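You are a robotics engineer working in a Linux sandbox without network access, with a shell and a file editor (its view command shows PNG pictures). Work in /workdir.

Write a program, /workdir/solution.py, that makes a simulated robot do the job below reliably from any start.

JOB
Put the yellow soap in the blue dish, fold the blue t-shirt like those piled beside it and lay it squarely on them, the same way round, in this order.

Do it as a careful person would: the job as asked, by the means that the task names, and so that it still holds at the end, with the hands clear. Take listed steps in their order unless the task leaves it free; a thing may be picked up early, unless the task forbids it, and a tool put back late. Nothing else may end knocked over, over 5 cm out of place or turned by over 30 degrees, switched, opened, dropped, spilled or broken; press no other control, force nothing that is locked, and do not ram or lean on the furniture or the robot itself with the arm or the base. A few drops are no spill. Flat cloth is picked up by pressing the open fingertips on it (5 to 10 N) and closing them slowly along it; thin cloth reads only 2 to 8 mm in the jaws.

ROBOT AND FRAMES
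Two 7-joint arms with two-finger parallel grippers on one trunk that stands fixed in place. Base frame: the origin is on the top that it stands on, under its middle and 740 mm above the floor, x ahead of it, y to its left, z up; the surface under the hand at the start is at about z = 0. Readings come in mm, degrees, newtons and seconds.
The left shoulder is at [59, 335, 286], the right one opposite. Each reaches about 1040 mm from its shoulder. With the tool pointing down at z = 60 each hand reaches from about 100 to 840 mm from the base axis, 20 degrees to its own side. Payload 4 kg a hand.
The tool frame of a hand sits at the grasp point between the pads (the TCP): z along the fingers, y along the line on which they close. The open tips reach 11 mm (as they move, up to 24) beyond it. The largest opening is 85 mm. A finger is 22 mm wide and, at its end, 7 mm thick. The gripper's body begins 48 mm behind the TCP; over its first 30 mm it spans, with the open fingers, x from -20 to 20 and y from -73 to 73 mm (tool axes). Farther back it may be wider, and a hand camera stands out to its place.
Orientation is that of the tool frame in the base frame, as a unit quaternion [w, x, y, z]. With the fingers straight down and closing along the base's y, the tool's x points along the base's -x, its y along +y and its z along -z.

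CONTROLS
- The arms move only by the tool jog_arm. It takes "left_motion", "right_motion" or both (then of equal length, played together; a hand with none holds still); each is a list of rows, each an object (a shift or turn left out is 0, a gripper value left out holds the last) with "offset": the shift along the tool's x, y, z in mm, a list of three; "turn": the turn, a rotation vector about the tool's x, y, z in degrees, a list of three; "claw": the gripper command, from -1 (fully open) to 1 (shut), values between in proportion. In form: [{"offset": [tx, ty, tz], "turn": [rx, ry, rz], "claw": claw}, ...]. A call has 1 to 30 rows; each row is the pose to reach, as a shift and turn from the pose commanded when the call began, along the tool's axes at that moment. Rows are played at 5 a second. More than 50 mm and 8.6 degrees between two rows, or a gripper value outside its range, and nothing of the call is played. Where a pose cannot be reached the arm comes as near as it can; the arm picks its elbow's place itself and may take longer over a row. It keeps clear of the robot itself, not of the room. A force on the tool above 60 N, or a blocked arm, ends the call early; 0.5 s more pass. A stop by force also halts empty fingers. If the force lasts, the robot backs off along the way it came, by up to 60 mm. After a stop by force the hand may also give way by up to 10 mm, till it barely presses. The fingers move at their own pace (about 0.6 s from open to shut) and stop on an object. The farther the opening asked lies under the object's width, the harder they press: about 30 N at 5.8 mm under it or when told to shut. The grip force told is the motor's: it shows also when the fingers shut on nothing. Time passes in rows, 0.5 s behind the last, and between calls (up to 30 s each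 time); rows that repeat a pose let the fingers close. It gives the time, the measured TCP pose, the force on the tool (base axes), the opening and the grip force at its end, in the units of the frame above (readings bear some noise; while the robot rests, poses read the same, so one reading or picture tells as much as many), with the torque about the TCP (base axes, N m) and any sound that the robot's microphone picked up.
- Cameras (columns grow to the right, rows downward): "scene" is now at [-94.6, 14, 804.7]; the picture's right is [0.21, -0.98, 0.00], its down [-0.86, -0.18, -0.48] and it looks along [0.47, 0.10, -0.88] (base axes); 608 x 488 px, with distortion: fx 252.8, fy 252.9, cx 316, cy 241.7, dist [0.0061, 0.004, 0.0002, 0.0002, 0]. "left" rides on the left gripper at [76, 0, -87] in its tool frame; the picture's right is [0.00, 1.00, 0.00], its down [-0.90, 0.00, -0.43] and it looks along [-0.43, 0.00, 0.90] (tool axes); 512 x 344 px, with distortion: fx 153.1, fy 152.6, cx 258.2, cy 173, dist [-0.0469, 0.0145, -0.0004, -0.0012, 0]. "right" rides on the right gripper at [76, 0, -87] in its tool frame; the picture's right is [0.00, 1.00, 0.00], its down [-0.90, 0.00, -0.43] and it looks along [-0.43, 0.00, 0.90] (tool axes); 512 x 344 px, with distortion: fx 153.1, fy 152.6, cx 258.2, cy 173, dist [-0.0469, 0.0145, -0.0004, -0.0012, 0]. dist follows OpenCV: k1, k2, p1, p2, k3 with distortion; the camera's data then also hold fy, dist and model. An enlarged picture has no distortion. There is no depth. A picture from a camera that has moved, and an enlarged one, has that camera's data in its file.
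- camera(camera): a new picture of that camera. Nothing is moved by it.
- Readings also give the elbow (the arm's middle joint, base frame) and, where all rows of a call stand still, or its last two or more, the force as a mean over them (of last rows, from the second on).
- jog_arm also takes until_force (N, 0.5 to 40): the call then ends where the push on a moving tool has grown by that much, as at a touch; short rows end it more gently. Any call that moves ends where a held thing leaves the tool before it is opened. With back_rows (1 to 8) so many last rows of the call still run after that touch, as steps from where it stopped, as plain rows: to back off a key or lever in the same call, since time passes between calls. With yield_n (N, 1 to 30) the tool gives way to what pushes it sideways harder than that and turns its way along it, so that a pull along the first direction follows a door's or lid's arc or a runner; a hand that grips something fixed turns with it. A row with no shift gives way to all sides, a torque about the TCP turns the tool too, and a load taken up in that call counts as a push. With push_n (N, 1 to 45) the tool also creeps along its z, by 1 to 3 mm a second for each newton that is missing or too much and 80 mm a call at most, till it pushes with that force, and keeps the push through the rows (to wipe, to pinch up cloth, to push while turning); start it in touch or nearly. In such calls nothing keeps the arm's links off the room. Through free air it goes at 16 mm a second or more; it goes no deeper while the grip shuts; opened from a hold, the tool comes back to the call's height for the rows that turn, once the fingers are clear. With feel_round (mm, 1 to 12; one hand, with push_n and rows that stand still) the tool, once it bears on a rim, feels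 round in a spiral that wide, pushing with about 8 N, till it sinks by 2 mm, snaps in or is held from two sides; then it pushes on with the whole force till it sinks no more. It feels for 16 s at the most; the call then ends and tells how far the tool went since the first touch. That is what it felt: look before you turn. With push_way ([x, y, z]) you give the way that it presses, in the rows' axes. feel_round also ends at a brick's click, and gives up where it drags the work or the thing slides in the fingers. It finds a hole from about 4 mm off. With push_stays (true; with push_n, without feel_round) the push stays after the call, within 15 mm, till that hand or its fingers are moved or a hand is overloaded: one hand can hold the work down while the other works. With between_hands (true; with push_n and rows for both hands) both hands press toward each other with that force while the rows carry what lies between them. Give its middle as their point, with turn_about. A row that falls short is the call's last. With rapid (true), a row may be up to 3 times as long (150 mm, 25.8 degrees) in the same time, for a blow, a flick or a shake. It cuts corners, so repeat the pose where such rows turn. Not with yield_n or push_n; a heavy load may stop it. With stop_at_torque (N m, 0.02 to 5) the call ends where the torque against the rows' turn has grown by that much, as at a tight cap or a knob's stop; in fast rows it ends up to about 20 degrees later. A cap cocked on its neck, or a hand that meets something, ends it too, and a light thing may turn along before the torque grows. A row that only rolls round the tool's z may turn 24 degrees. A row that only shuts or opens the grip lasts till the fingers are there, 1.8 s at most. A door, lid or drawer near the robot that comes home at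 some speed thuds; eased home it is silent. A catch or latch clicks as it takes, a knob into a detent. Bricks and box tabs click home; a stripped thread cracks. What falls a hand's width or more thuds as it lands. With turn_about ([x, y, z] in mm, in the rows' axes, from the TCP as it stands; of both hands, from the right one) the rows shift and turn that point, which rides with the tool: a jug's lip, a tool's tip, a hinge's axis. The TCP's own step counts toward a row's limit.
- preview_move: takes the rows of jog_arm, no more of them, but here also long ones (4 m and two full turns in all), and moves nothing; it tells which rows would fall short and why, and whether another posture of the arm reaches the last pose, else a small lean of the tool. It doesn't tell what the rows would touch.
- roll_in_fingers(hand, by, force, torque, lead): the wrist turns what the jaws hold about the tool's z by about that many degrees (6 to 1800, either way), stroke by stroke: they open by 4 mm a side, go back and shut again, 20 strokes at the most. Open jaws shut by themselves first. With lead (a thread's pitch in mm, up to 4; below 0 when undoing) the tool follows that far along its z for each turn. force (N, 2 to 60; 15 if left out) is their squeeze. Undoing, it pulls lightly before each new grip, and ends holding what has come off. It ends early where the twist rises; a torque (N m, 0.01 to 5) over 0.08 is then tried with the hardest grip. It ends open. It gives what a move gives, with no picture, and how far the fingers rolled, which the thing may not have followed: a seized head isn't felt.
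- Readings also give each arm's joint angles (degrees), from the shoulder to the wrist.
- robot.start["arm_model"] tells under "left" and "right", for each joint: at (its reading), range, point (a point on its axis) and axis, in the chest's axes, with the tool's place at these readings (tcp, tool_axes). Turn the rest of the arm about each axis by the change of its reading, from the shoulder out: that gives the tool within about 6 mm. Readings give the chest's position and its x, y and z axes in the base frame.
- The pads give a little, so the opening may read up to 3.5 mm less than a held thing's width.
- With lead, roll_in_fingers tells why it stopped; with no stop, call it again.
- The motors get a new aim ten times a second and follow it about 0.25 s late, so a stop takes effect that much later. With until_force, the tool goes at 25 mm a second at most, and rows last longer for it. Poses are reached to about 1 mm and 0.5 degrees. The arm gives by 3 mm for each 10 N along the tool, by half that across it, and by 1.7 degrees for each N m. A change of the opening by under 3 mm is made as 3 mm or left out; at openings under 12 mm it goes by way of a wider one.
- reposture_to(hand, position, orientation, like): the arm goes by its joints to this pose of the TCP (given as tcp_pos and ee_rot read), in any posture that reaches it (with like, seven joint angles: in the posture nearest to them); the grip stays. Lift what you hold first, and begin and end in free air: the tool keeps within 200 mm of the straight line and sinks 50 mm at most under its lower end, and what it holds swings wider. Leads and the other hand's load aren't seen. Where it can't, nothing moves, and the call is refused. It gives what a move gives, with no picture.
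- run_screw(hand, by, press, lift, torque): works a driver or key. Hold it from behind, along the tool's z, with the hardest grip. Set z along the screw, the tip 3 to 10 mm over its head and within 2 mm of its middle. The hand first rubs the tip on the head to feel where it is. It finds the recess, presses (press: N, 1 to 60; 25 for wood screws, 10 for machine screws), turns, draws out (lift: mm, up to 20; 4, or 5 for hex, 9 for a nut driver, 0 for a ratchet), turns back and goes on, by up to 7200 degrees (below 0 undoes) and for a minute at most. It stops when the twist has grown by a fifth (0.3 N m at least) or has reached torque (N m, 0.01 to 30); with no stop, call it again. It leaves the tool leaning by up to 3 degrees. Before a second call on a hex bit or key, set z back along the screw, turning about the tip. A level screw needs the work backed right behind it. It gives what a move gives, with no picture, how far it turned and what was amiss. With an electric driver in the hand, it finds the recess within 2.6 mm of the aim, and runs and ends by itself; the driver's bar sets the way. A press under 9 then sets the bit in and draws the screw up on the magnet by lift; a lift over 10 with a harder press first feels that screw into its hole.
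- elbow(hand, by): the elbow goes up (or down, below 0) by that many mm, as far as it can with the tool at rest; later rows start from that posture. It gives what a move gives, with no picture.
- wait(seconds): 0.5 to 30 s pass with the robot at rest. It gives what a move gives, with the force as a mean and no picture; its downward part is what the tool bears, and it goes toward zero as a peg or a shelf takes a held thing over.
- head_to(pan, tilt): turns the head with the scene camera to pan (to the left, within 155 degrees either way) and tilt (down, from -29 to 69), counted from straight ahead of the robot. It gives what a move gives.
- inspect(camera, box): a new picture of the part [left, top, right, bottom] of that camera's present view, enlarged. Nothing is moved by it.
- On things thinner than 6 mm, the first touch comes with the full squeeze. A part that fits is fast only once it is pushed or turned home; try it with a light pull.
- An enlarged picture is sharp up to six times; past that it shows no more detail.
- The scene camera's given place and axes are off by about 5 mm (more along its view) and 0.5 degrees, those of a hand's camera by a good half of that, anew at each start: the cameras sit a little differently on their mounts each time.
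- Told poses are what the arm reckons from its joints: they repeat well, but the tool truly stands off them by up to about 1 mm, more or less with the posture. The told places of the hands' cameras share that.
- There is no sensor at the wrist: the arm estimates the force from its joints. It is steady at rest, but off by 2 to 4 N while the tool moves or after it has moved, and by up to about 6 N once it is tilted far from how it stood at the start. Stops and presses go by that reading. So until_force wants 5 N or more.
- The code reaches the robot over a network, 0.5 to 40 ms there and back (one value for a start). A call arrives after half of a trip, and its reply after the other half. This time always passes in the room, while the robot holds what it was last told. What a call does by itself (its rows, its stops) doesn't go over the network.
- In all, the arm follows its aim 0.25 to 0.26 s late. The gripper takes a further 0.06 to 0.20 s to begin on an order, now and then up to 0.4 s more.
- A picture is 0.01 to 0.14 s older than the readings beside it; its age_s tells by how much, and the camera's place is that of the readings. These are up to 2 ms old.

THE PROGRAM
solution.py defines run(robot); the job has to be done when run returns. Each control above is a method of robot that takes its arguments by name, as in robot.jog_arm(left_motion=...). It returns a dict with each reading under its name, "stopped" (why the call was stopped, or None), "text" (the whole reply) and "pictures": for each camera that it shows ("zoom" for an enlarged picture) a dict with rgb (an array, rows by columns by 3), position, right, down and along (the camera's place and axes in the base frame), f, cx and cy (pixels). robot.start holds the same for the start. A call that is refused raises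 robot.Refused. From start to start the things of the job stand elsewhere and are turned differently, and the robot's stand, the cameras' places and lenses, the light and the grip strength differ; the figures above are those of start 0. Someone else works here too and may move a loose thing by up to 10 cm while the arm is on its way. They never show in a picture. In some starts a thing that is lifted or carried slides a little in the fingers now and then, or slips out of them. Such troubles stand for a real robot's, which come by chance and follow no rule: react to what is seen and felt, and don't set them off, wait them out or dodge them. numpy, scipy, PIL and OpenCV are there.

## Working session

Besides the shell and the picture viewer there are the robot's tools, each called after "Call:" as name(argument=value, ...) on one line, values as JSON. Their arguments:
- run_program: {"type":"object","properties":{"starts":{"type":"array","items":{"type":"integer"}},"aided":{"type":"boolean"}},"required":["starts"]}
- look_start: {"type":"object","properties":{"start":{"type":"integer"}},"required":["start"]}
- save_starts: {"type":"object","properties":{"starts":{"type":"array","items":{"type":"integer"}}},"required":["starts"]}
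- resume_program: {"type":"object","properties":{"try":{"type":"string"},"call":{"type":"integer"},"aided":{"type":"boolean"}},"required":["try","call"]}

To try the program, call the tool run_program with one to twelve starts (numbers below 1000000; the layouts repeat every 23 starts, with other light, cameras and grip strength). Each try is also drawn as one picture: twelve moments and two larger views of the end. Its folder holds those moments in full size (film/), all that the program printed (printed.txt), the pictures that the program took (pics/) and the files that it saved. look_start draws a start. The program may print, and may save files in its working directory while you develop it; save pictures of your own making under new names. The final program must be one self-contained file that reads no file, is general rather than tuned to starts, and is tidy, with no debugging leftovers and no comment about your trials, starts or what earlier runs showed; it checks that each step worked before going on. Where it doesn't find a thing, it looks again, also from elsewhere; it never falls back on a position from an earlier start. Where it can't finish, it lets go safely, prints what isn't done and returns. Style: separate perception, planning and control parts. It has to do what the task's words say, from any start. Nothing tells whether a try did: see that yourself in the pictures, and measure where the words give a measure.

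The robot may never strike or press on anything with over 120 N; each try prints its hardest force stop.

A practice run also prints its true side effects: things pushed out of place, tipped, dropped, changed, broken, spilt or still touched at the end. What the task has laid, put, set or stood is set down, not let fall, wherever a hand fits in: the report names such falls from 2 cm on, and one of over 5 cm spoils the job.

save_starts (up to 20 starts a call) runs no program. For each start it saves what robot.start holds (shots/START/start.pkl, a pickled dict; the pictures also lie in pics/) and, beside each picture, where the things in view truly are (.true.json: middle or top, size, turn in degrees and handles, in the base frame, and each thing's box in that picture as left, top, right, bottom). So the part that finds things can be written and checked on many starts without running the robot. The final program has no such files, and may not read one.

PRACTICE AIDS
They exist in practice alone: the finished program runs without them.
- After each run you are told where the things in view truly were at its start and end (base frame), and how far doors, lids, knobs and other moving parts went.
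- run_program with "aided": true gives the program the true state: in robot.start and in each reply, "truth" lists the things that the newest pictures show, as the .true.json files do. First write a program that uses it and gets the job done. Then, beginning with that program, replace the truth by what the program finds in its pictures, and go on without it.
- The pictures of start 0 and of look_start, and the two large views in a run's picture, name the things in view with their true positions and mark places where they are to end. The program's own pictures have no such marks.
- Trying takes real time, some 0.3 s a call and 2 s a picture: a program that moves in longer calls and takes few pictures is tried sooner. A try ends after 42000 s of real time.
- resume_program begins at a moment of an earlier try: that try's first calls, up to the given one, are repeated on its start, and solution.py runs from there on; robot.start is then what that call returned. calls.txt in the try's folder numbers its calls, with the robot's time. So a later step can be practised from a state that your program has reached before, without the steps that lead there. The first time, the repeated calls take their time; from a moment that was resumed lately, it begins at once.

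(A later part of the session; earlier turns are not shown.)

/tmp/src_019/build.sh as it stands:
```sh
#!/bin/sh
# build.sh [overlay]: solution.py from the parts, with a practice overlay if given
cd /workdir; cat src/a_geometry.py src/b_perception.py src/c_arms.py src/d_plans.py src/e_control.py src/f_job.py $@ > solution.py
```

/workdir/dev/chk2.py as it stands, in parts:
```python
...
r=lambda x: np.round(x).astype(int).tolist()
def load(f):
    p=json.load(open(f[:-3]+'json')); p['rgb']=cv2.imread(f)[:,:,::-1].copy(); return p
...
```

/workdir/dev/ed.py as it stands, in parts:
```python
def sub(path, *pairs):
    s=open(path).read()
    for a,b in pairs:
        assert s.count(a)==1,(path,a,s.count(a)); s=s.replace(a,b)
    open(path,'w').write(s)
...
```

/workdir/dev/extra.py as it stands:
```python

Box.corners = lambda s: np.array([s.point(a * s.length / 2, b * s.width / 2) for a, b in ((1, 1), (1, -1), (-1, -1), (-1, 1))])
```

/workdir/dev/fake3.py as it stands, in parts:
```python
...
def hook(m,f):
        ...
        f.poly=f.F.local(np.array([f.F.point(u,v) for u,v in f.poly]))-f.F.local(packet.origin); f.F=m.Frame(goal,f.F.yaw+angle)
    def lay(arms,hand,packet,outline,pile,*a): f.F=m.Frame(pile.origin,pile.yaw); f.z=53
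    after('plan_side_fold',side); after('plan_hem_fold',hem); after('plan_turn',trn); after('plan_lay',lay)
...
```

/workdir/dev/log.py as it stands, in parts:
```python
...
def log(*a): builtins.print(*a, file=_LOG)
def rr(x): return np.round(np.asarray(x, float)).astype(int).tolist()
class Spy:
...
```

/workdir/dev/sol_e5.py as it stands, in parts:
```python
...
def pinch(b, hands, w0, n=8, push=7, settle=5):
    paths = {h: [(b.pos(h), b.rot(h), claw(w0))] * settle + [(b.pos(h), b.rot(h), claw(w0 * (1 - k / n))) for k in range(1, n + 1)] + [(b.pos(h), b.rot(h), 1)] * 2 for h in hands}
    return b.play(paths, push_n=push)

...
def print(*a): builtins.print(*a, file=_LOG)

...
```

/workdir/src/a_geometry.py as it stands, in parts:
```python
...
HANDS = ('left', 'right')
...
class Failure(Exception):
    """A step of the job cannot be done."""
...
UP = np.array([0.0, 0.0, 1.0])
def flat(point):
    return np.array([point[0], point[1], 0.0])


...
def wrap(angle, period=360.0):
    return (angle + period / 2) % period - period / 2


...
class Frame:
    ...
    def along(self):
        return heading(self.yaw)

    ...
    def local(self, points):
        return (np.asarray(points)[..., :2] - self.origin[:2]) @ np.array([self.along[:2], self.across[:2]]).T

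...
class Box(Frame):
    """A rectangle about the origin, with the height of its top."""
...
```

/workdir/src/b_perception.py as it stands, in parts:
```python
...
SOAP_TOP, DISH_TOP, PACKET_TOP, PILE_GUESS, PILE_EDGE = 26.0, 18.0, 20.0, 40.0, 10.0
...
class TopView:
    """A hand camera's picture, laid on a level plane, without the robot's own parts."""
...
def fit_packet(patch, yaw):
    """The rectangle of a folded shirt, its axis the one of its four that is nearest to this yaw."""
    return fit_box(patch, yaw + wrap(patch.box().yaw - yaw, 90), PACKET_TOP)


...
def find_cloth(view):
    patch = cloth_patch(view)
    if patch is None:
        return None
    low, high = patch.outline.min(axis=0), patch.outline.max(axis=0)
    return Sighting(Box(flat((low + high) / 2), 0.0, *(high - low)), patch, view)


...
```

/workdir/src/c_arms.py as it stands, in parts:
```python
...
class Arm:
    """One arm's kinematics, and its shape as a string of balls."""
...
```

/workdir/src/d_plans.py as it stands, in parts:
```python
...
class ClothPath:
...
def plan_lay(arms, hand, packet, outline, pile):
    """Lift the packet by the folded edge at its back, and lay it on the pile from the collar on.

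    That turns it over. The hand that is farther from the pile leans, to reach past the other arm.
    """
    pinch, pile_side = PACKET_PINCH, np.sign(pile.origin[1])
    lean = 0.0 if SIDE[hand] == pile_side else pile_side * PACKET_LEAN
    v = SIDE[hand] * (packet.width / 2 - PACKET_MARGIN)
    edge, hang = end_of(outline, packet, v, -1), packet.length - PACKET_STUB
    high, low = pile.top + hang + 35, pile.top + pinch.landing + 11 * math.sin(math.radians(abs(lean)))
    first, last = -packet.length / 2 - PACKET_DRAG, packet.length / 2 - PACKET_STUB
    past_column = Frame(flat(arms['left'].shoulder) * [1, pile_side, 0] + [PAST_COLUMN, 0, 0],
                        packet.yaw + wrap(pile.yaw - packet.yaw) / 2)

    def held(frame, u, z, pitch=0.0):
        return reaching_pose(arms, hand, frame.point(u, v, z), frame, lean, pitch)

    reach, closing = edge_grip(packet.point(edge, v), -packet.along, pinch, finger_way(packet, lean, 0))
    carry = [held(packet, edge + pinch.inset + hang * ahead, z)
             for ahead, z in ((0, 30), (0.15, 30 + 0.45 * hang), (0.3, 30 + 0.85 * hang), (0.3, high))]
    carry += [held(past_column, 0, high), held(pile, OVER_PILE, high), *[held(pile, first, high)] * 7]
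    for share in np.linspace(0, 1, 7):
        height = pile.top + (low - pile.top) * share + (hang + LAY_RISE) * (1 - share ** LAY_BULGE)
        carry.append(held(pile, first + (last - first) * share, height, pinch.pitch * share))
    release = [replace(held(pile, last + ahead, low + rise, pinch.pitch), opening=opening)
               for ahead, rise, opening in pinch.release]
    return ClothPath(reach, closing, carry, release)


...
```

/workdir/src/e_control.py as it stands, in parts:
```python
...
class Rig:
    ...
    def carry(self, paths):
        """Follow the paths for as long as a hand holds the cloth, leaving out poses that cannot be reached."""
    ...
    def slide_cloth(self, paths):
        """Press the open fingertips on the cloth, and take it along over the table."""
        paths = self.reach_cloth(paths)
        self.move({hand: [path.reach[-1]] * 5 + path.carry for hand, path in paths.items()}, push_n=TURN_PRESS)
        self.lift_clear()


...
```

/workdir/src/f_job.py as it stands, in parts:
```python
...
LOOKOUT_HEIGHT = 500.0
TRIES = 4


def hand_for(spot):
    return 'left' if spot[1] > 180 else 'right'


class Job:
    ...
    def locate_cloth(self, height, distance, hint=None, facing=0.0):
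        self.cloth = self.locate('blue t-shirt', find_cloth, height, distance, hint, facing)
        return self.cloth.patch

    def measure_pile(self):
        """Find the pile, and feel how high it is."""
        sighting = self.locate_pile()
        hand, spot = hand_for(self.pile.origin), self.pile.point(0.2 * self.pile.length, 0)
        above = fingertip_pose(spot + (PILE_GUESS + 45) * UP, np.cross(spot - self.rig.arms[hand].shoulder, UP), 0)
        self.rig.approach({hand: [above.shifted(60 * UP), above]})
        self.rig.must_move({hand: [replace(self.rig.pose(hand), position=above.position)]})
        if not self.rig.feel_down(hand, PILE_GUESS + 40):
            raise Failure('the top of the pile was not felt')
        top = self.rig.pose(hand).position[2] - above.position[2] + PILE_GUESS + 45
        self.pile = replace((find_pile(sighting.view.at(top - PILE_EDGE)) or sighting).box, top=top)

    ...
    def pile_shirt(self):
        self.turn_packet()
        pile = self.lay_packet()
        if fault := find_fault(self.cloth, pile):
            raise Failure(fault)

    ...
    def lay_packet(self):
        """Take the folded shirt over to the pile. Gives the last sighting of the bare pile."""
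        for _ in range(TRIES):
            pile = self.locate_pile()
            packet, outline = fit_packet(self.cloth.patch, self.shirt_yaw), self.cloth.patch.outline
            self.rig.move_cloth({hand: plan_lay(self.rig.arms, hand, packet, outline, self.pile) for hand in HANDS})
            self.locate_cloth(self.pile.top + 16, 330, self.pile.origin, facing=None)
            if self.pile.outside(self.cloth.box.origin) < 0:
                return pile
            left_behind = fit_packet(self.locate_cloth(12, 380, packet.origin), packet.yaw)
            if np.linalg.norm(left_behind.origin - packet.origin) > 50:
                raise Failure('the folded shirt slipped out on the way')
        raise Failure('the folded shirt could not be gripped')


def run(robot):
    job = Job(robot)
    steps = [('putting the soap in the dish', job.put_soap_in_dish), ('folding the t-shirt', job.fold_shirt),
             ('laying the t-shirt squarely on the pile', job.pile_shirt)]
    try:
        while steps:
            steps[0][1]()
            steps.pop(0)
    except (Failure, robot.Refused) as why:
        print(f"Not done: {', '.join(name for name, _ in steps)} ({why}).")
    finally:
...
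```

View /workdir/dev/m.png

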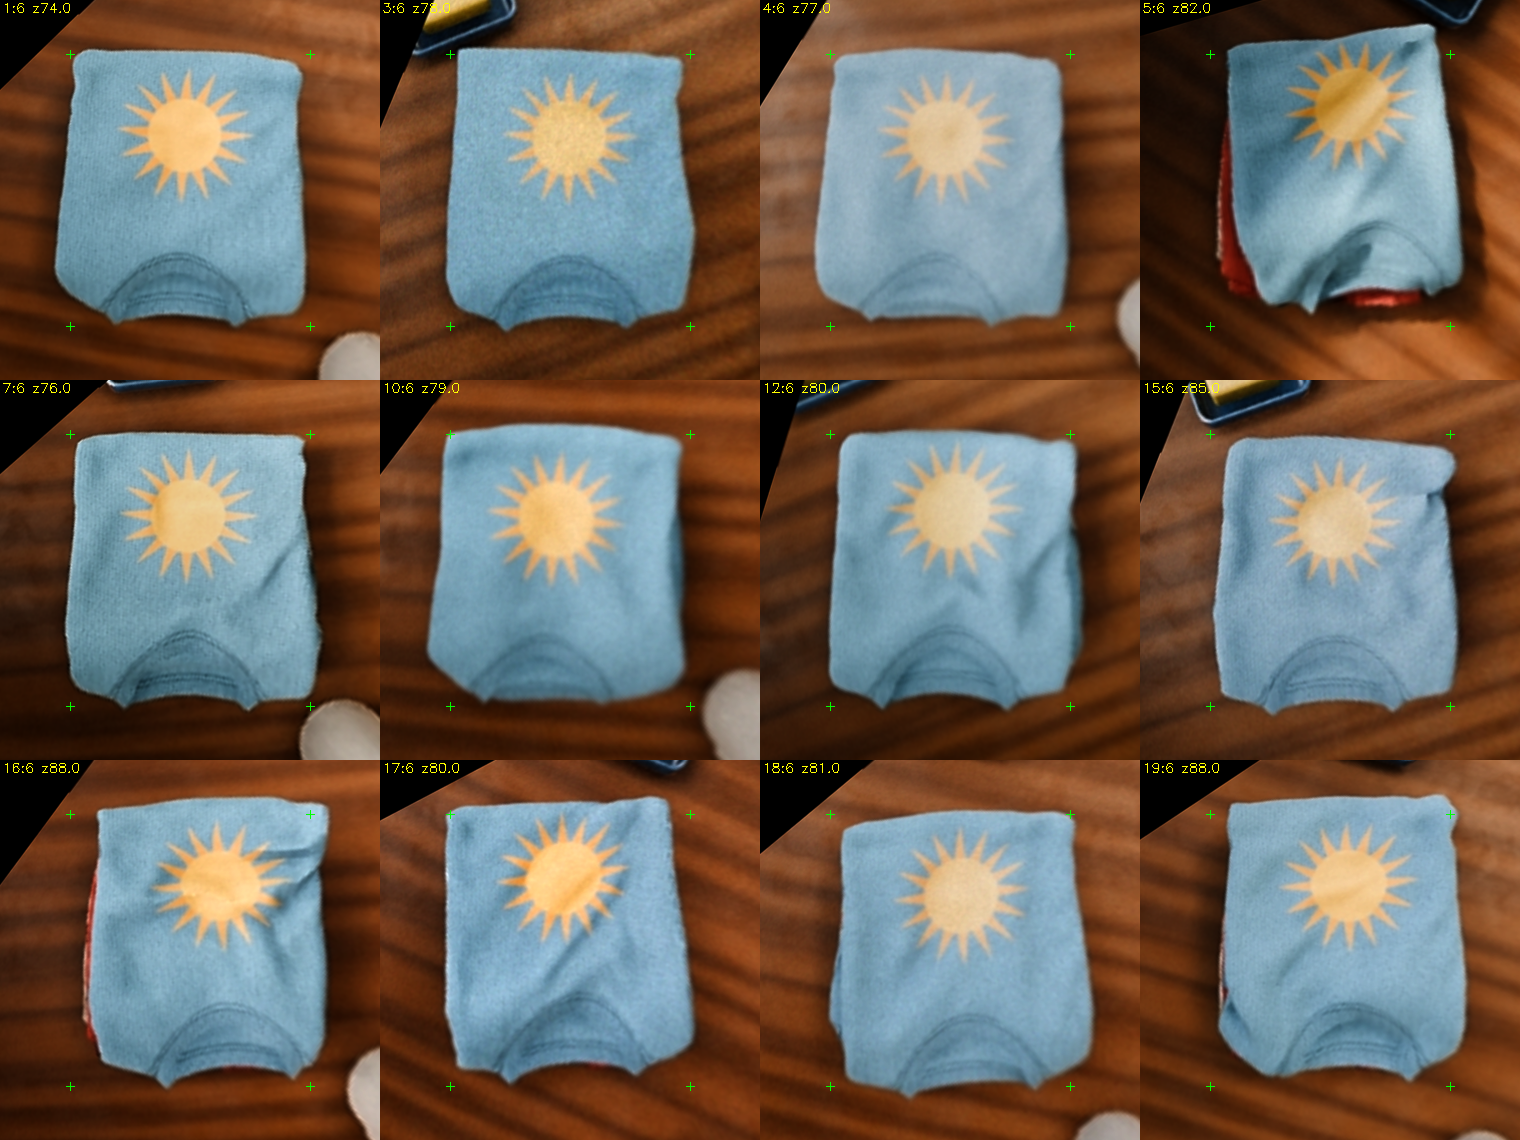

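```bash
cd /workdir; grep -n "SEEN" runs/020_start5/log.txt | cut -c1-140; tail -28 runs/020_start5/log.txt | cut -c1-200; python dev/cl.py 020 3 500 330 1,2,3 5 1
```

```text
8:SEEN pile [249, 544] [31, 234, 212] truth {'centre': [248, 542, 31], 'size': [215, 244, 21], 'yaw': 122, 'tilt': 0, 'foot_top_z': [21, 41]
16:SEEN dish [496, 570] [90, 124, 92] truth {'centre': [495, 570, 11], 'size': [120, 90, 22], 'yaw': 90, 'tilt': 0, 'foot_top_z': [0, 22]}
18:SEEN soap [497, 413] [165, 76, 45] truth {'centre': [496, 413, 15], 'size': [45, 75, 30], 'yaw': 75, 'tilt': 0, 'foot_top_z': [0, 30]}
32:SEEN dish [495, 569] [90, 126, 94] truth {'centre': [495, 570, 11], 'size': [120, 90, 22], 'yaw': 90, 'tilt': 0, 'foot_top_z': [0, 22]}
38:SEEN blue t-shirt [314, 60] [0, 508, 552] truth {'centre': [301, 69, 2], 'corners': [[155, 334, 3], [194, -213, 3], [573, -94, 3], [547, 
51:SEEN blue t-shirt [317, 94] [0, 498, 378] truth {'centre': [305, 46, 4], 'corners': [[166, 281, 2], [95, -91, 10], [569, -66, 13], [557, 
62:SEEN blue t-shirt [318, 10] [0, 498, 214] truth {'centre': [308, 5, 7], 'corners': [[80, 81, 2], [94, -90, 8], [569, -66, 13], [560, 116,
75:SEEN blue t-shirt [238, 7] [0, 250, 212] truth {'centre': [250, 4, 12], 'corners': [[133, 95, 10], [131, -93, 14], [365, -83, 15], [343, 
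83:SEEN blue t-shirt [425, 102] [0, 244, 204] truth {'centre': [419, 100, 12], 'corners': [[313, 9, 24], [520, -7, 10], [548, 177, 14], [317
88:SEEN pile [249, 544] [31, 234, 211] truth {'centre': [248, 542, 31], 'size': [215, 244, 21], 'yaw': 122, 'tilt': 0, 'foot_top_z': [21, 41
103:SEEN blue t-shirt [275, 543] [0, 290, 284] truth {'centre': [275, 550, 56], 'corners': [[133, 542, 56], [240, 398, 49], [416, 547, 55], 
83 jog t=225.0 real=2924 R[429, 100, 19] F[-2, -1, 9] w=87.2 g=1.7 E120 push_n 
84 jog t=226.1 real=2963 R[430, 99, 114] F[0, 2, 0] w=85.2 g=0.0 E120 
85 jog t=232.7 real=2985 R[385, 100, 305] F[-2, 1, 0] w=85.2 g=0.0 E120 
86 rep t=233.9 real=2990 R[385, 99, 305] F[-2, 0, 0] w=85.2 g=0.1 E120 
SEEN blue t-shirt [425, 102] [0, 244, 204] truth {'centre': [419, 100, 12], 'corners': [[313, 9, 24], [520, -7, 10], [548, 177, 14], [317, 202, 15]], 'top_z': 34, 'own_corners': [[548, 82, 3], [543, 1
88 jog t=238.4 real=3006 R[390, -430, 234] F[-1, 0, 0] w=85.2 g=0.0 E120 
89 rep t=240.8 real=3013 R[392, -431, 233] F[-1, 0, 2] w=85.2 g=0.0 E120 
90 jog t=243.5 real=3024 L[219, 510, 293] F[2, 0, -1] w=85.2 g=0.0 E35 
91 rep t=250.8 real=3052 L[219, 510, 294] F[-2, -1, -2] w=85.2 g=0.2 E175 
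SEEN pile [249, 544] [31, 234, 211] truth {'centre': [248, 542, 31], 'size': [215, 244, 21], 'yaw': 122, 'tilt': 0, 'foot_top_z': [21, 41]}
93 jog t=257.1 real=3075 L[322, 165, 131] F[0, 1, -2] w=54.4 g=0.0 E109 
94 rep t=264.2 real=3101 L[321, 164, 131] F[0, 2, -2] w=54.4 g=0.0 E196 
95 jog t=270.1 real=3124 R[316, 36, 136] F[0, 1, 0] w=54.4 g=0.0 E196 
96 rep t=272.0 real=3132 R[315, 36, 134] F[0, 0, 1] w=54.4 g=0.1 E196 
97 jog t=273.6 real=3171 L[321, 165, 32] F[1, 0, -3] w=54.4 g=0.0 R[315, 37, 34] F[0, 0, 0] w=54.4 g=0.1 E277 
98 jog t=277.1 real=3521 L[345, 162, 32] F[-4, 0, 8] w=7.6 g=17.0 R[339, 39, 32] F[-3, 2, 8] w=8.0 g=16.4 E288 push_n 
99 jog t=282.7 real=3897 L[242, 611, 312] F[-2, -3, -2] w=6.8 g=15.8 R[308, 493, 302] F[-1, 1, 0] w=7.2 g=14.6 E79 
100 jog t=288.2 real=4254 L[313, 651, 81] F[0, -2, -1] w=6.8 g=15.7 R[366, 526, 82] F[-2, 1, 1] w=6.8 g=14.9 E305 
101 jog t=291.0 real=4371 L[345, 670, 165] F[-2, -1, -2] w=40.8 g=0.0 R[395, 541, 165] F[0, -1, 0] w=39.6 g=0.1 E299 
102 jog t=296.0 real=4388 R[636, 8, 194] F[-1, 0, -1] w=85.2 g=0.1 E299 
103 jog t=300.1 real=4402 R[392, -430, 234] F[-1, 0, 0] w=85.2 g=0.1 E299 
104 rep t=301.7 real=4408 R[392, -430, 233] F[-1, 0, 0] w=85.2 g=0.1 E299 
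105 jog t=305.0 real=4420 L[220, 510, 299] F[1, 0, -2] w=84.8 g=0.1 E13 
106 rep t=311.5 real=4443 L[219, 510, 299] F[1, 1, -4] w=84.8 g=0.1 E174 
SEEN blue t-shirt [275, 543] [0, 290, 284] truth {'centre': [275, 550, 56], 'corners': [[133, 542, 56], [240, 398, 49], [416, 547, 55], [298, 681, 57]], 'top_z': 82, 'own_corners': [[210, 441, 51], [1
FAULT its edges are off those of the pile
108 jog t=314.4 real=4454 L[392, 432, 233] F[-1, -1, 0] w=84.8 g=0.1 E204 
109 rep t=317.2 real=4463 L[392, 431, 234] F[-1, 1, -3] w=84.8 g=0.0 E146 
```

View /workdir/dev/m.png

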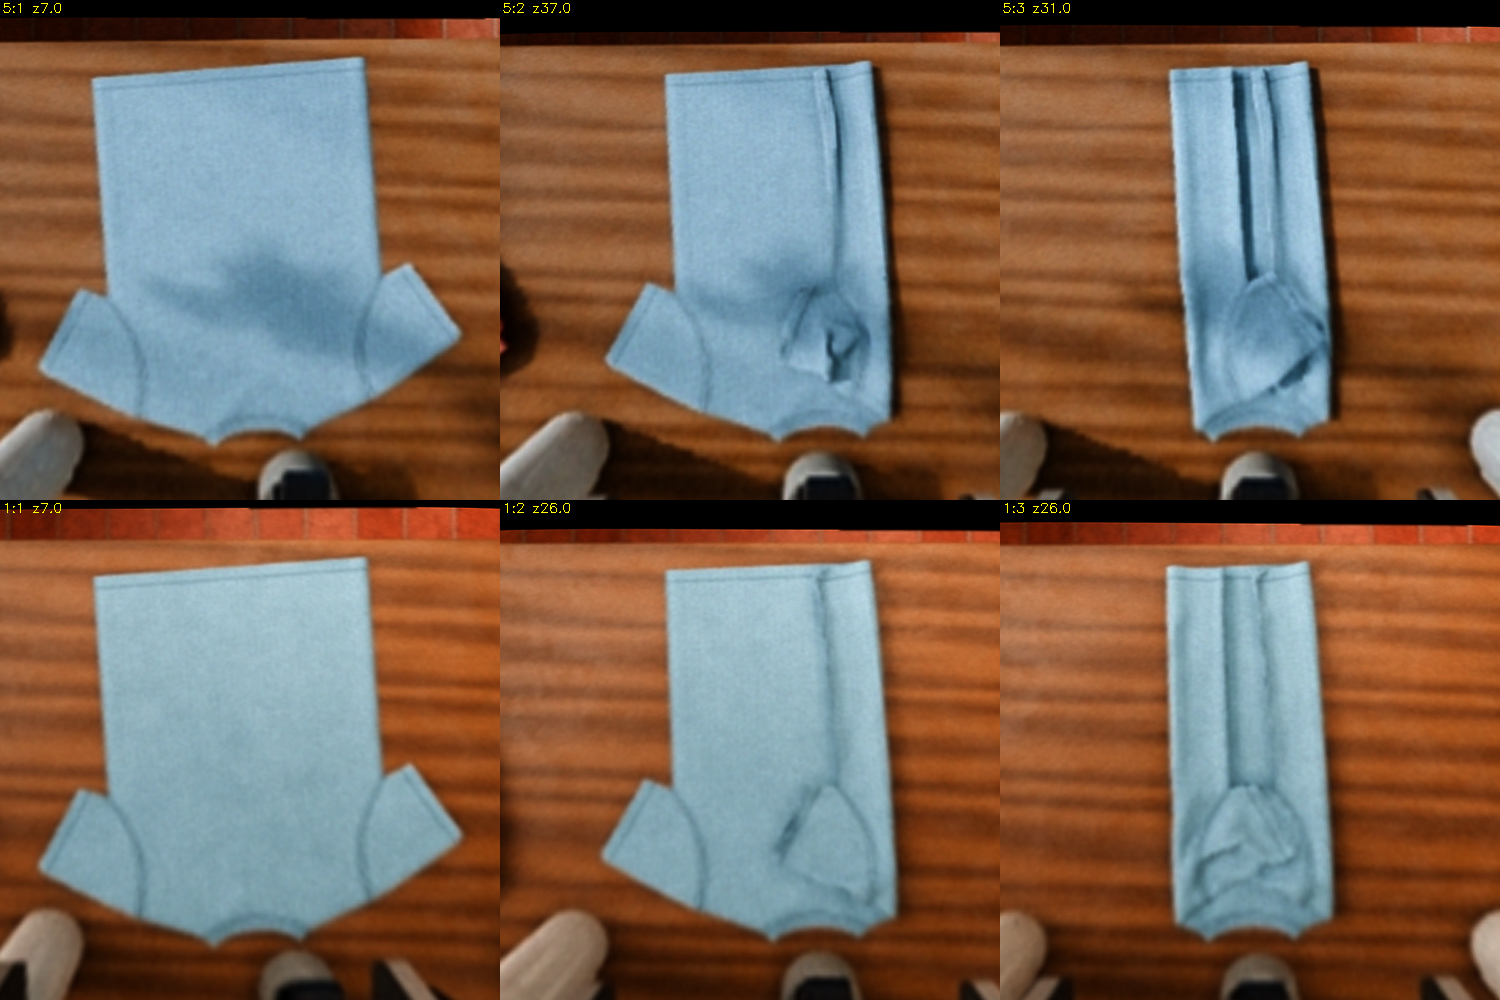

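View /workdir/runs/020_start5/film.png

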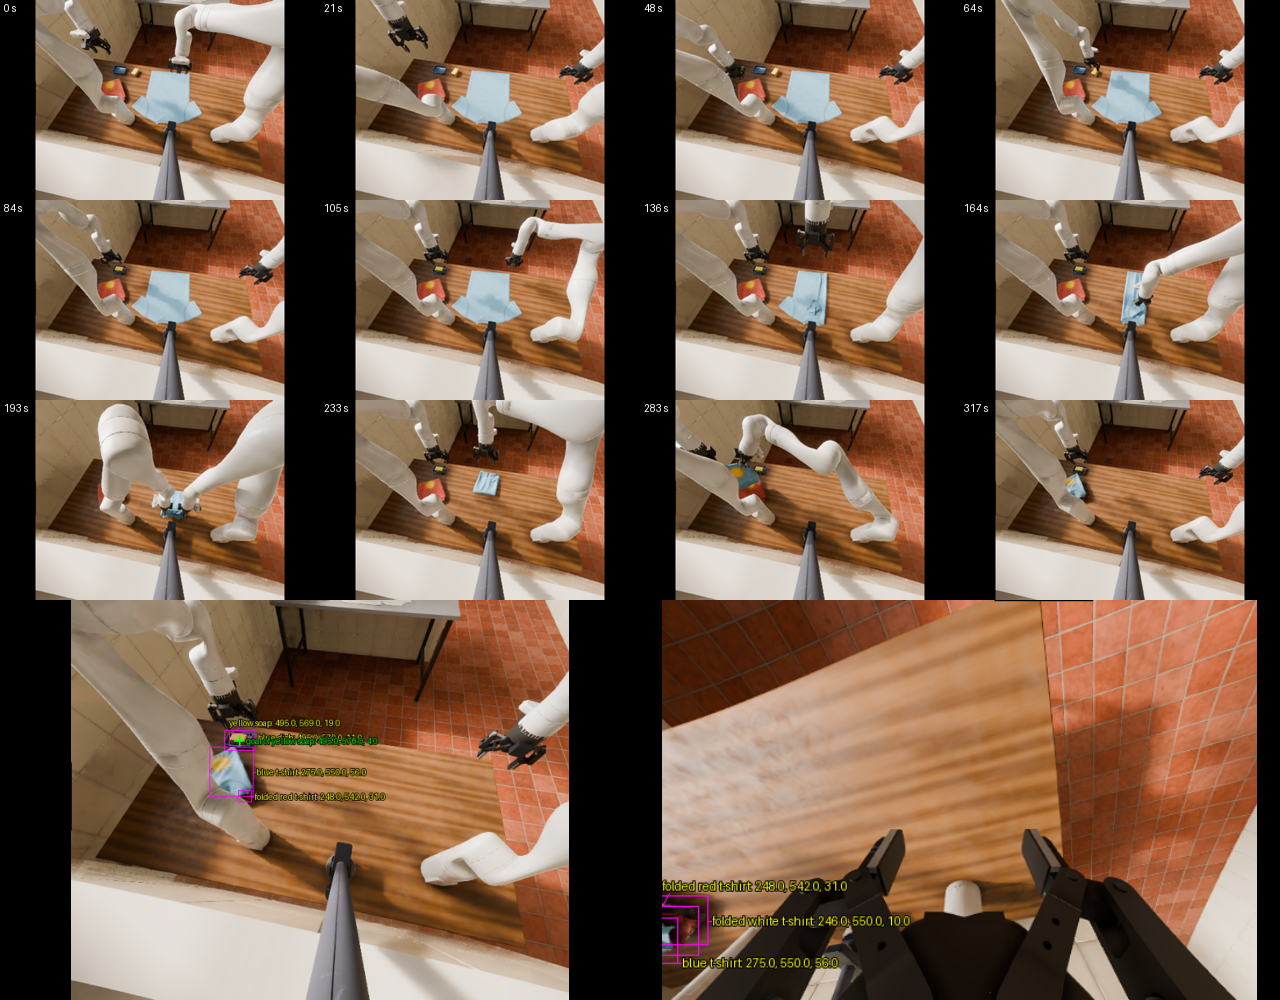

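```bash
cd /workdir; cat > dev/land.py <<'EOF'
"""land.py RUN...: landing errors against the pile's yaw, with the planned lean/pitch of the hands"""
import sys, glob, pickle, os
sys.path.insert(0,'/workdir/dev')
from chk2 import *
exec(open('/workdir/src/c_arms.py').read()+open('/workdir/src/d_plans.py').read())
rows=[]
for run in sys.argv[1:]:
  for d in glob.glob(f'/workdir/runs/{run}_start*'):
    s=int(d.split('start')[-1]); fs=sorted(glob.glob(d+'/cloth*.pkl'),key=lambda f:int(f.split('cloth')[-1][:-4]))
    if len(fs)<6: continue
    D=pickle.load(open(fs[5],'rb')); pi=D['truth']['folded red t-shirt']; t=D['truth']['blue t-shirt']; P=Box(flat(pi['centre']),pi['yaw']-90,233,210,41)
    S=find_cloth(TopView(D['picture'],D['balls'],57)); b=fit_packet(S.patch,P.yaw)
    E=pickle.load(open(fs[4],'rb')); T=find_cloth(TopView(E['picture'],E['balls'],12)); pk=fit_packet(T.patch,0)
    st=pickle.load(open(f'/workdir/shots/{s%23}/start.pkl','rb')); arms={h:Arm(st,h) for h in HANDS}; lp=[]
    for h in HANDS:
        c=plan_lay(arms,h,pk,T.patch.outline,P).carry
        for k in (12,16,19):
            f=c[k].rotation.apply(UP); lp.append(f"{math.degrees(math.asin(f@P.across)):.0f}/{math.degrees(math.atan2(-f@P.along,-f[2])):.0f}")
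    rows.append((P.yaw,f"{run}_{s:<2} pile {r(P.origin[:2])} yaw {P.yaw:3.0f} | off {r(P.local(b.origin))} dyaw {b.yaw-P.yaw:3.0f} LW {b.length:.0f} {b.width:.0f} z {t['top_z']:.0f} neck {r(P.local(np.array(t['neck'])))} | neck on table {pk.local(np.array(E['truth']['blue t-shirt']['neck']))[1]:.0f} W {pk.width:.0f} z {E['truth']['blue t-shirt']['top_z']:.0f} | R {' '.join(lp[3:])}"))
for _,l in sorted(rows): print(l)
EOF
python dev/land.py 019 020
```

```text
019_13 pile [252, 561] yaw -30 | off [1, -3] dyaw  -5 LW 240 207 z 83 neck [-123, 11] | neck on table -6 W 195 z 38 | R 30/44 28/16 28/30
020_12 pile [243, 542] yaw -23 | off [4, -5] dyaw  -2 LW 239 222 z 80 neck [-110, 4] | neck on table -2 W 207 z 36 | R 26/42 28/14 28/30
019_3  pile [265, 534] yaw -22 | off [0, -8] dyaw   3 LW 239 199 z 82 neck [-122, -35] | neck on table -18 W 200 z 37 | R 28/34 28/14 28/30
020_3  pile [265, 534] yaw -22 | off [5, 2] dyaw  -2 LW 241 212 z 78 neck [-116, 3] | neck on table -4 W 210 z 36 | R 28/34 28/14 28/30
020_15 pile [268, 560] yaw -20 | off [0, -5] dyaw  -1 LW 236 212 z 85 neck [-121, -5] | neck on table 1 W 204 z 32 | R 34/34 28/18 28/30
019_6  pile [268, 514] yaw -15 | off [14, 3] dyaw  -2 LW 243 211 z 85 neck [-109, 10] | neck on table -3 W 196 z 34 | R 28/30 28/14 28/30
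019_2  pile [266, 541] yaw -14 | off [5, -6] dyaw   3 LW 238 210 z 84 neck [-116, -14] | neck on table -7 W 198 z 34 | R 32/28 28/14 30/30
020_4  pile [231, 537] yaw  -8 | off [5, 6] dyaw  -1 LW 237 218 z 77 neck [-123, 14] | neck on table -3 W 210 z 39 | R 28/40 28/14 30/30
020_7  pile [263, 469] yaw  -7 | off [5, 0] dyaw   1 LW 242 219 z 76 neck [-116, 4] | neck on table 7 W 217 z 35 | R 20/46 28/14 28/30
020_16 pile [227, 518] yaw  -6 | off [13, -17] dyaw   0 LW 245 209 z 88 neck [-108, -29] | neck on table -13 W 202 z 35 | R 26/56 28/14 30/30
019_9  pile [249, 512] yaw  -4 | off [6, 2] dyaw  -3 LW 247 210 z 82 neck [-123, 10] | neck on table -10 W 204 z 37 | R 28/40 28/14 32/28
019_10 pile [210, 531] yaw   1 | off [8, 9] dyaw  -2 LW 252 227 z 83 neck [-124, 9] | neck on table -14 W 207 z 36 | R 30/68 28/14 34/22
020_10 pile [210, 531] yaw   1 | off [8, 11] dyaw  -1 LW 253 226 z 79 neck [-126, 16] | neck on table -4 W 211 z 34 | R 30/70 28/14 34/24
019_0  pile [199, 526] yaw   5 | off [3, 3] dyaw  -1 LW 246 200 z 82 neck [-120, -6] | neck on table -4 W 201 z 39 | R 32/70 28/14 36/20
019_11 pile [252, 528] yaw   5 | off [11, -2] dyaw   1 LW 249 207 z 86 neck [-119, -11] | neck on table -14 W 207 z 32 | R 32/26 30/14 38/14
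019_1  pile [231, 545] yaw   8 | off [10, 9] dyaw  -1 LW 236 202 z 84 neck [-110, 3] | neck on table -8 W 195 z 34 | R 34/26 32/8 42/12
020_1  pile [231, 545] yaw   8 | off [5, 7] dyaw  -1 LW 238 215 z 74 neck [-117, 8] | neck on table -5 W 209 z 31 | R 34/32 32/12 42/14
020_18 pile [238, 542] yaw  11 | off [1, -9] dyaw   4 LW 242 222 z 81 neck [-120, -19] | neck on table -5 W 206 z 32 | R 34/26 32/8 40/4
019_8  pile [261, 531] yaw  14 | off [11, -1] dyaw   0 LW 248 213 z 80 neck [-116, -20] | neck on table -24 W 206 z 35 | R 30/8 34/8 40/-2
019_14 pile [220, 522] yaw  15 | off [7, 4] dyaw  -4 LW 240 206 z 83 neck [-118, 5] | neck on table -8 W 200 z 33 | R 38/48 32/12 40/6
019_19 pile [248, 544] yaw  15 | off [8, -9] dyaw   3 LW 249 205 z 83 neck [-116, -28] | neck on table -17 W 207 z 39 | R 32/12 36/8 42/-2
020_19 pile [248, 544] yaw  15 | off [15, -10] dyaw   1 LW 243 213 z 88 neck [-106, -14] | neck on table -8 W 207 z 38 | R 32/12 36/8 42/-2
020_17 pile [247, 552] yaw  23 | off [13, 5] dyaw   4 LW 239 214 z 80 neck [-106, -7] | neck on table 1 W 201 z 33 | R 32/2 36/-2 42/-16
020_5  pile [248, 542] yaw  32 | off [22, -11] dyaw   6 LW 237 201 z 82 neck [-93, -36] | neck on table -18 W 192 z 34 | R 30/-2 36/-8 38/-26
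```

```bash
cd /workdir; python dev/cl.py 020 4 400 290 2 1 3 4 5 7 10 12 15 16 17 18 19
```

```text
(no output)
```

View /workdir/dev/m.png

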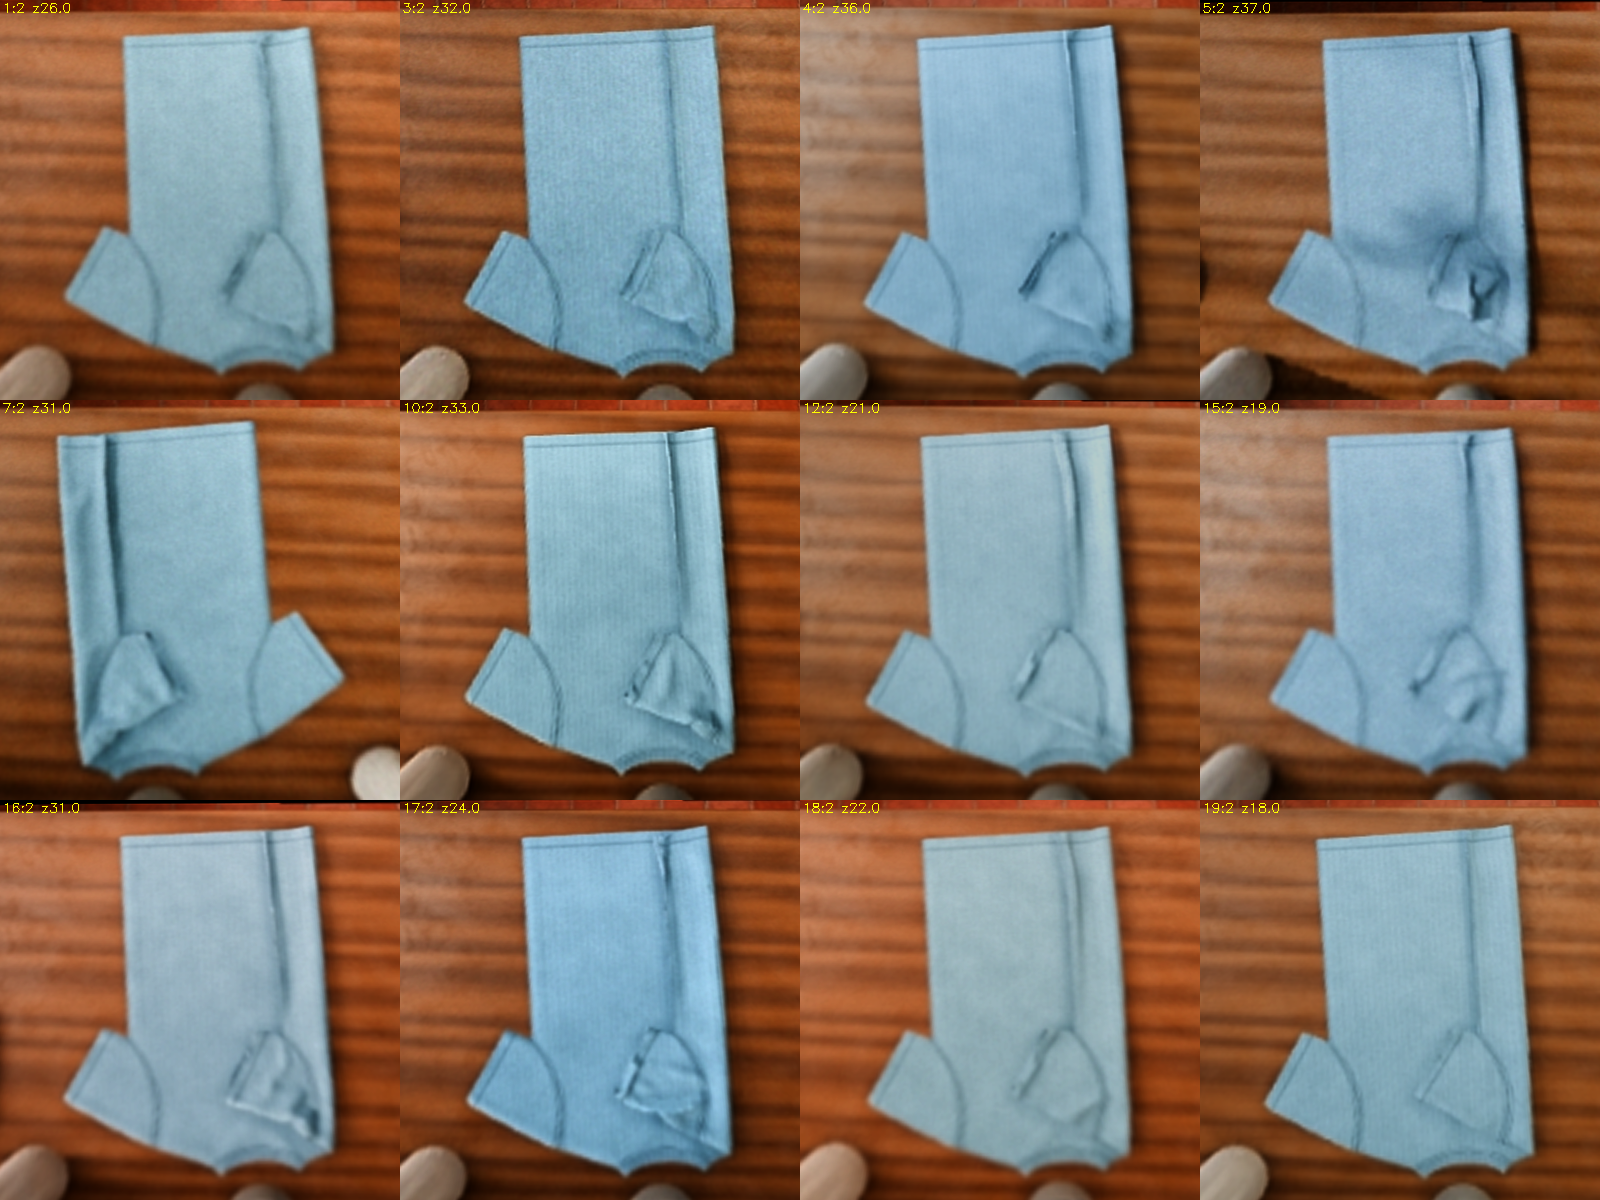

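```bash
cd /workdir; python dev/cl.py 020 4 380 170 6,7 1 3 10 12 16 18
```

```text
(no output)
```

View /workdir/dev/m.png

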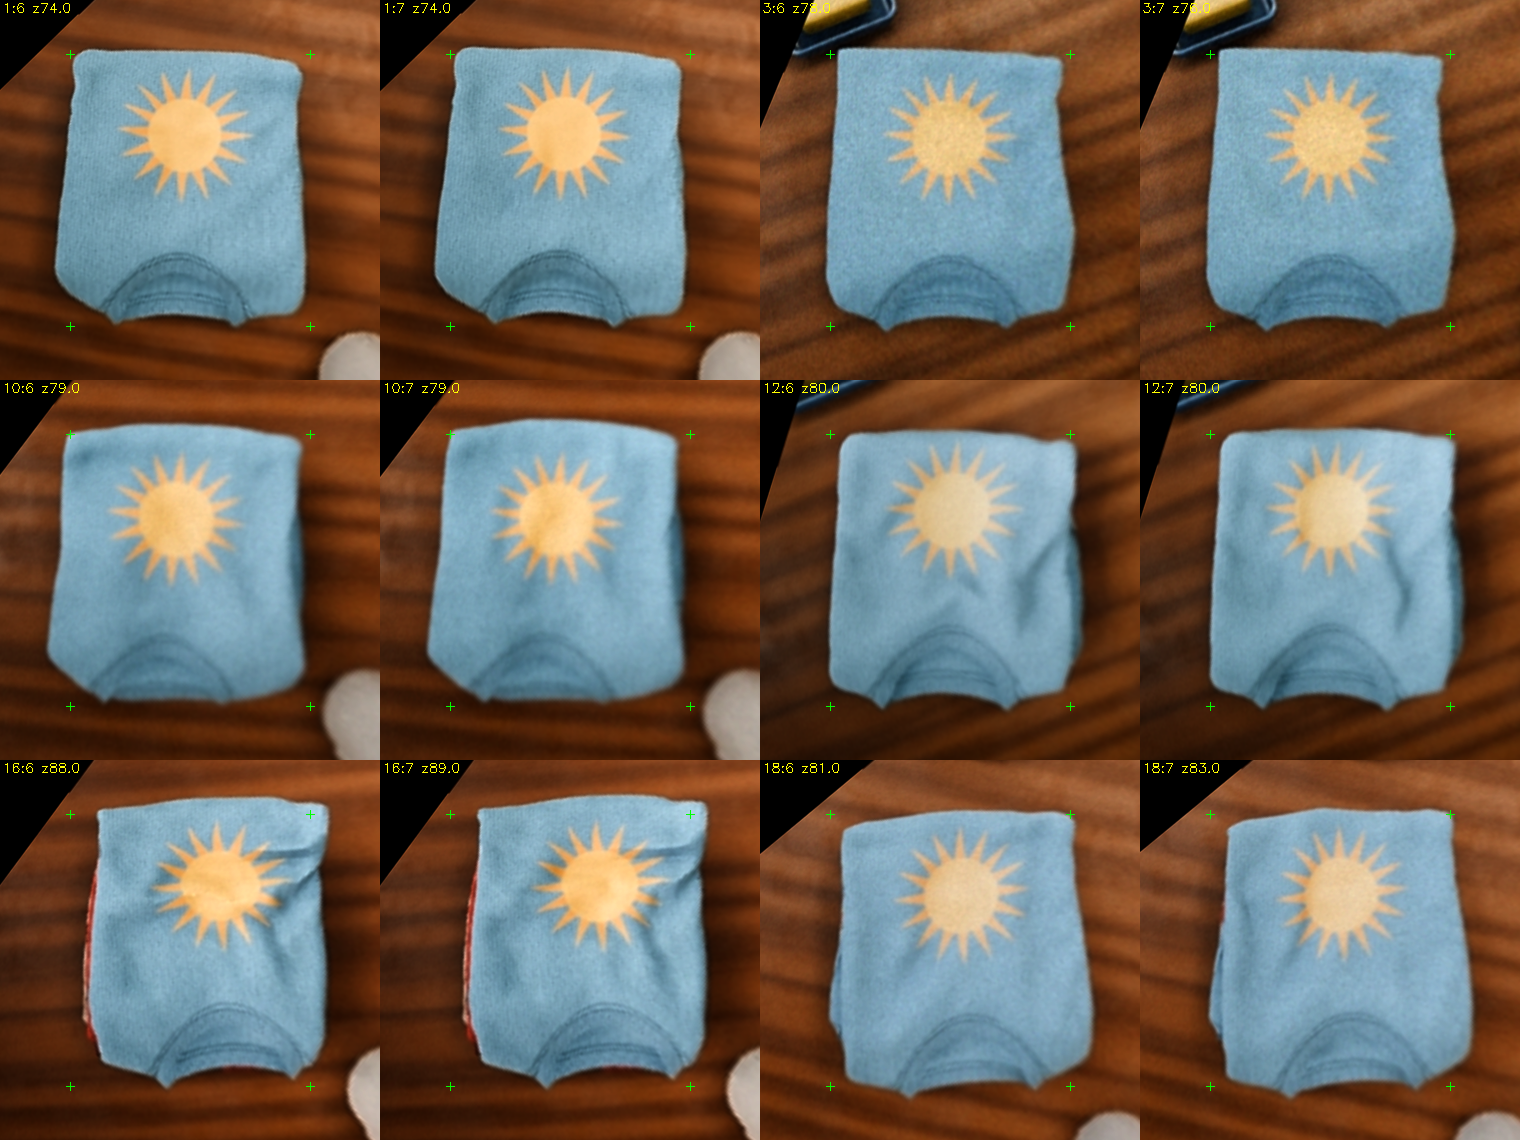

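```bash
cd /workdir; python - <<'EOF'
import sys; sys.path.insert(0,'/workdir/dev')
from ed import sub, between
D='/workdir/src/d_plans.py'; F='/workdir/src/f_job.py'
sub(D,("""    release = [replace(held(pile, last + ahead, low + rise, pinch.pitch), opening=opening)
               for ahead, rise, opening in pinch.release]
""","""    pitch_lost = math.sin(math.radians(pinch.pitch)) - carry[-1].rotation.apply([0, 1, 0])[2]
    release = [replace(held(pile, last + ahead, low + rise + pitch_lost * opening / 2, pinch.pitch), opening=opening)
               for ahead, rise, opening in pinch.release]
"""),
("""    That turns it over. The hand that is farther from the pile leans, to reach past the other arm.
""","""    That turns it over. The hand that is farther from the pile leans, to reach past the other arm. Where it cannot
    pitch back as it should, it rises as it opens, so that its trailing finger does not drag the fold along.
"""))
sub(F,("""TRIES = 4
""","""TRIES = 4
WORTH_SQUARING = 12.0
"""),
("""        pile = self.lay_packet()
""","""        pile = self.lay_packet()
        self.square_packet()
"""),
("""            self.locate_cloth(self.pile.top + 16, 330, self.pile.origin, facing=None)
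""","""            self.locate_cloth_on_pile()
"""),
("""    def measure_pile(self):
""","""    def locate_cloth_on_pile(self):
        self.locate_cloth(self.pile.top + 16, 330, self.pile.origin, facing=None)

    def measure_pile(self):
"""),
("""        raise Failure('the folded shirt could not be gripped')
""","""        raise Failure('the folded shirt could not be gripped')

    def square_packet(self):
        \"\"\"Slide the shirt on the pile, if it has landed off the middle or askew.\"\"\"
        for _ in range(2):
            packet = replace(fit_packet(self.cloth.patch, self.pile.yaw), top=self.pile.top + PACKET_TOP)
            angle = wrap(self.pile.yaw - packet.yaw)
            miss = np.linalg.norm(packet.origin - self.pile.origin) + math.radians(abs(angle)) * packet.length / 2
            if miss < WORTH_SQUARING:
                return
            self.rig.slide_cloth({hand_for(self.pile.origin): plan_turn(packet, self.pile.origin, angle)})
            self.locate_cloth_on_pile()
"""))
EOF
cat > dev/o_v7.py <<'EOF'
V = {}
_sq = Job.square_packet
def square_packet(self):
    global WORTH_SQUARING
    WORTH_SQUARING = 5.0
    _sq(self)
Job.square_packet = square_packet
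_pt = plan_turn
def plan_turn(packet, goal, angle):
    log('TURN', rr(packet.local(goal)), round(angle, 1)); return _pt(packet, goal, angle)
_ps = Job.pile_shirt
def pile_shirt(self):
    try: _ps(self)
    except Failure as e: log('FAULT', e); raise
Job.pile_shirt = pile_shirt
_run = run
def run(robot):
    try: _run(Spy(robot))
    except Exception: log(traceback.format_exc())
EOF
src/build.sh dev/log.py dev/o_v7.py; cd /tmp/f; sed -i 's/f.F=m.Frame(pile.origin,pile.yaw); f.z=53/f.F=m.Frame(pile.origin+[15,10,0],pile.yaw+5); f.z=53/' /workdir/dev/fake3.py; for n in 5 13 0; do python /workdir/dev/fake3.py $n; grep -A8 'Traceback' log.txt; grep 'TURN\|FAULT' log.txt; done; tail -16 log.txt | cut -c1-150
```

```text
5 time 306 [107, 138, 177, 215, 269, 296] calls 103 repostures 32 cpu 8 back (-130, 6) wide (811, 89) low (219, 85) ['call 32 gap 192 limit 1', 'call 33 gap 192 limit 1', 'call 63 gap 14 limit 2']
TURN [216, 67] 176.0
TURN [-18, 1] -5.0
13 time 301 [101, 133, 172, 209, 263, 290] calls 101 repostures 30 cpu 7 back (-52, 98) wide (784, 86) low (219, 83) ['call 30 gap 192 limit 1', 'call 31 gap 192 limit 1', 'call 61 gap 15 limit 2']
TURN [216, 67] 176.0
TURN [-9, -15] -5.1
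0 time 311 [108, 139, 178, 216, 272, 300] calls 104 repostures 32 cpu 7 back (-61, 93) wide (726, 89) low (219, 85) ['call 32 gap 192 limit 1', 'call 33 gap 192 limit 1', 'call 63 gap 15 limit 2']
TURN [216, 67] 176.0
TURN [-17, -7] -5.0
105 rep t=282.6 real=7 R[392, -431, 233] F[0, 0, 0] w=85.0 g=0.2 E285 
106 jog t=285.3 real=7 L[173, 489, 300] F[0, 0, 0] w=85.0 g=0.0 E285 
107 rep t=288.0 real=7 L[173, 489, 300] F[0, 0, 0] w=85.0 g=0.0 E285 
109 jog t=289.3 real=7 L[185, 501, 323] F[0, 0, 0] w=85.0 g=0.0 E285 
SEEN blue t-shirt [212, 536] [0, 264, 252] truth {'centre': [301, 69, 2], 'corners': [[155, 334, 3], [193, -213, 3], [573, -94, 3], [547, 269, 2]], 't
TURN [-17, -7] -5.0
111 jog t=291.8 real=7 L[214, 535, 172] F[0, 0, 0] w=85.0 g=0.0 E285 
112 rep t=294.5 real=7 L[214, 535, 172] F[0, 0, 0] w=85.0 g=0.0 E285 
113 jog t=296.0 real=7 L[214, 535, 72] F[0, 0, 0] w=85.0 g=0.0 E285 
114 jog t=298.7 real=7 L[199, 525, 72] F[0, 0, 0] w=85.0 g=0.0 E285 push_n 
115 jog t=299.6 real=7 L[199, 525, 120] F[0, 0, 0] w=85.0 g=0.0 E285 
116 jog t=302.3 real=7 L[173, 489, 300] F[0, 0, 0] w=85.0 g=0.0 E285 
117 rep t=305.0 real=7 L[173, 489, 300] F[0, 0, 0] w=85.0 g=0.0 E285 
SEEN blue t-shirt [195, 527] [0, 252, 236] truth {'centre': [301, 69, 2], 'corners': [[155, 334, 3], [193, -213, 3], [573, -94, 3], [547, 269, 2]], 't
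119 jog t=307.9 real=7 L[392, 431, 233] F[0, 0, 0] w=85.0 g=0.0 E285 
120 rep t=310.6 real=7 L[392, 431, 233] F[0, 0, 0] w=85.0 g=0.0 E285 
```

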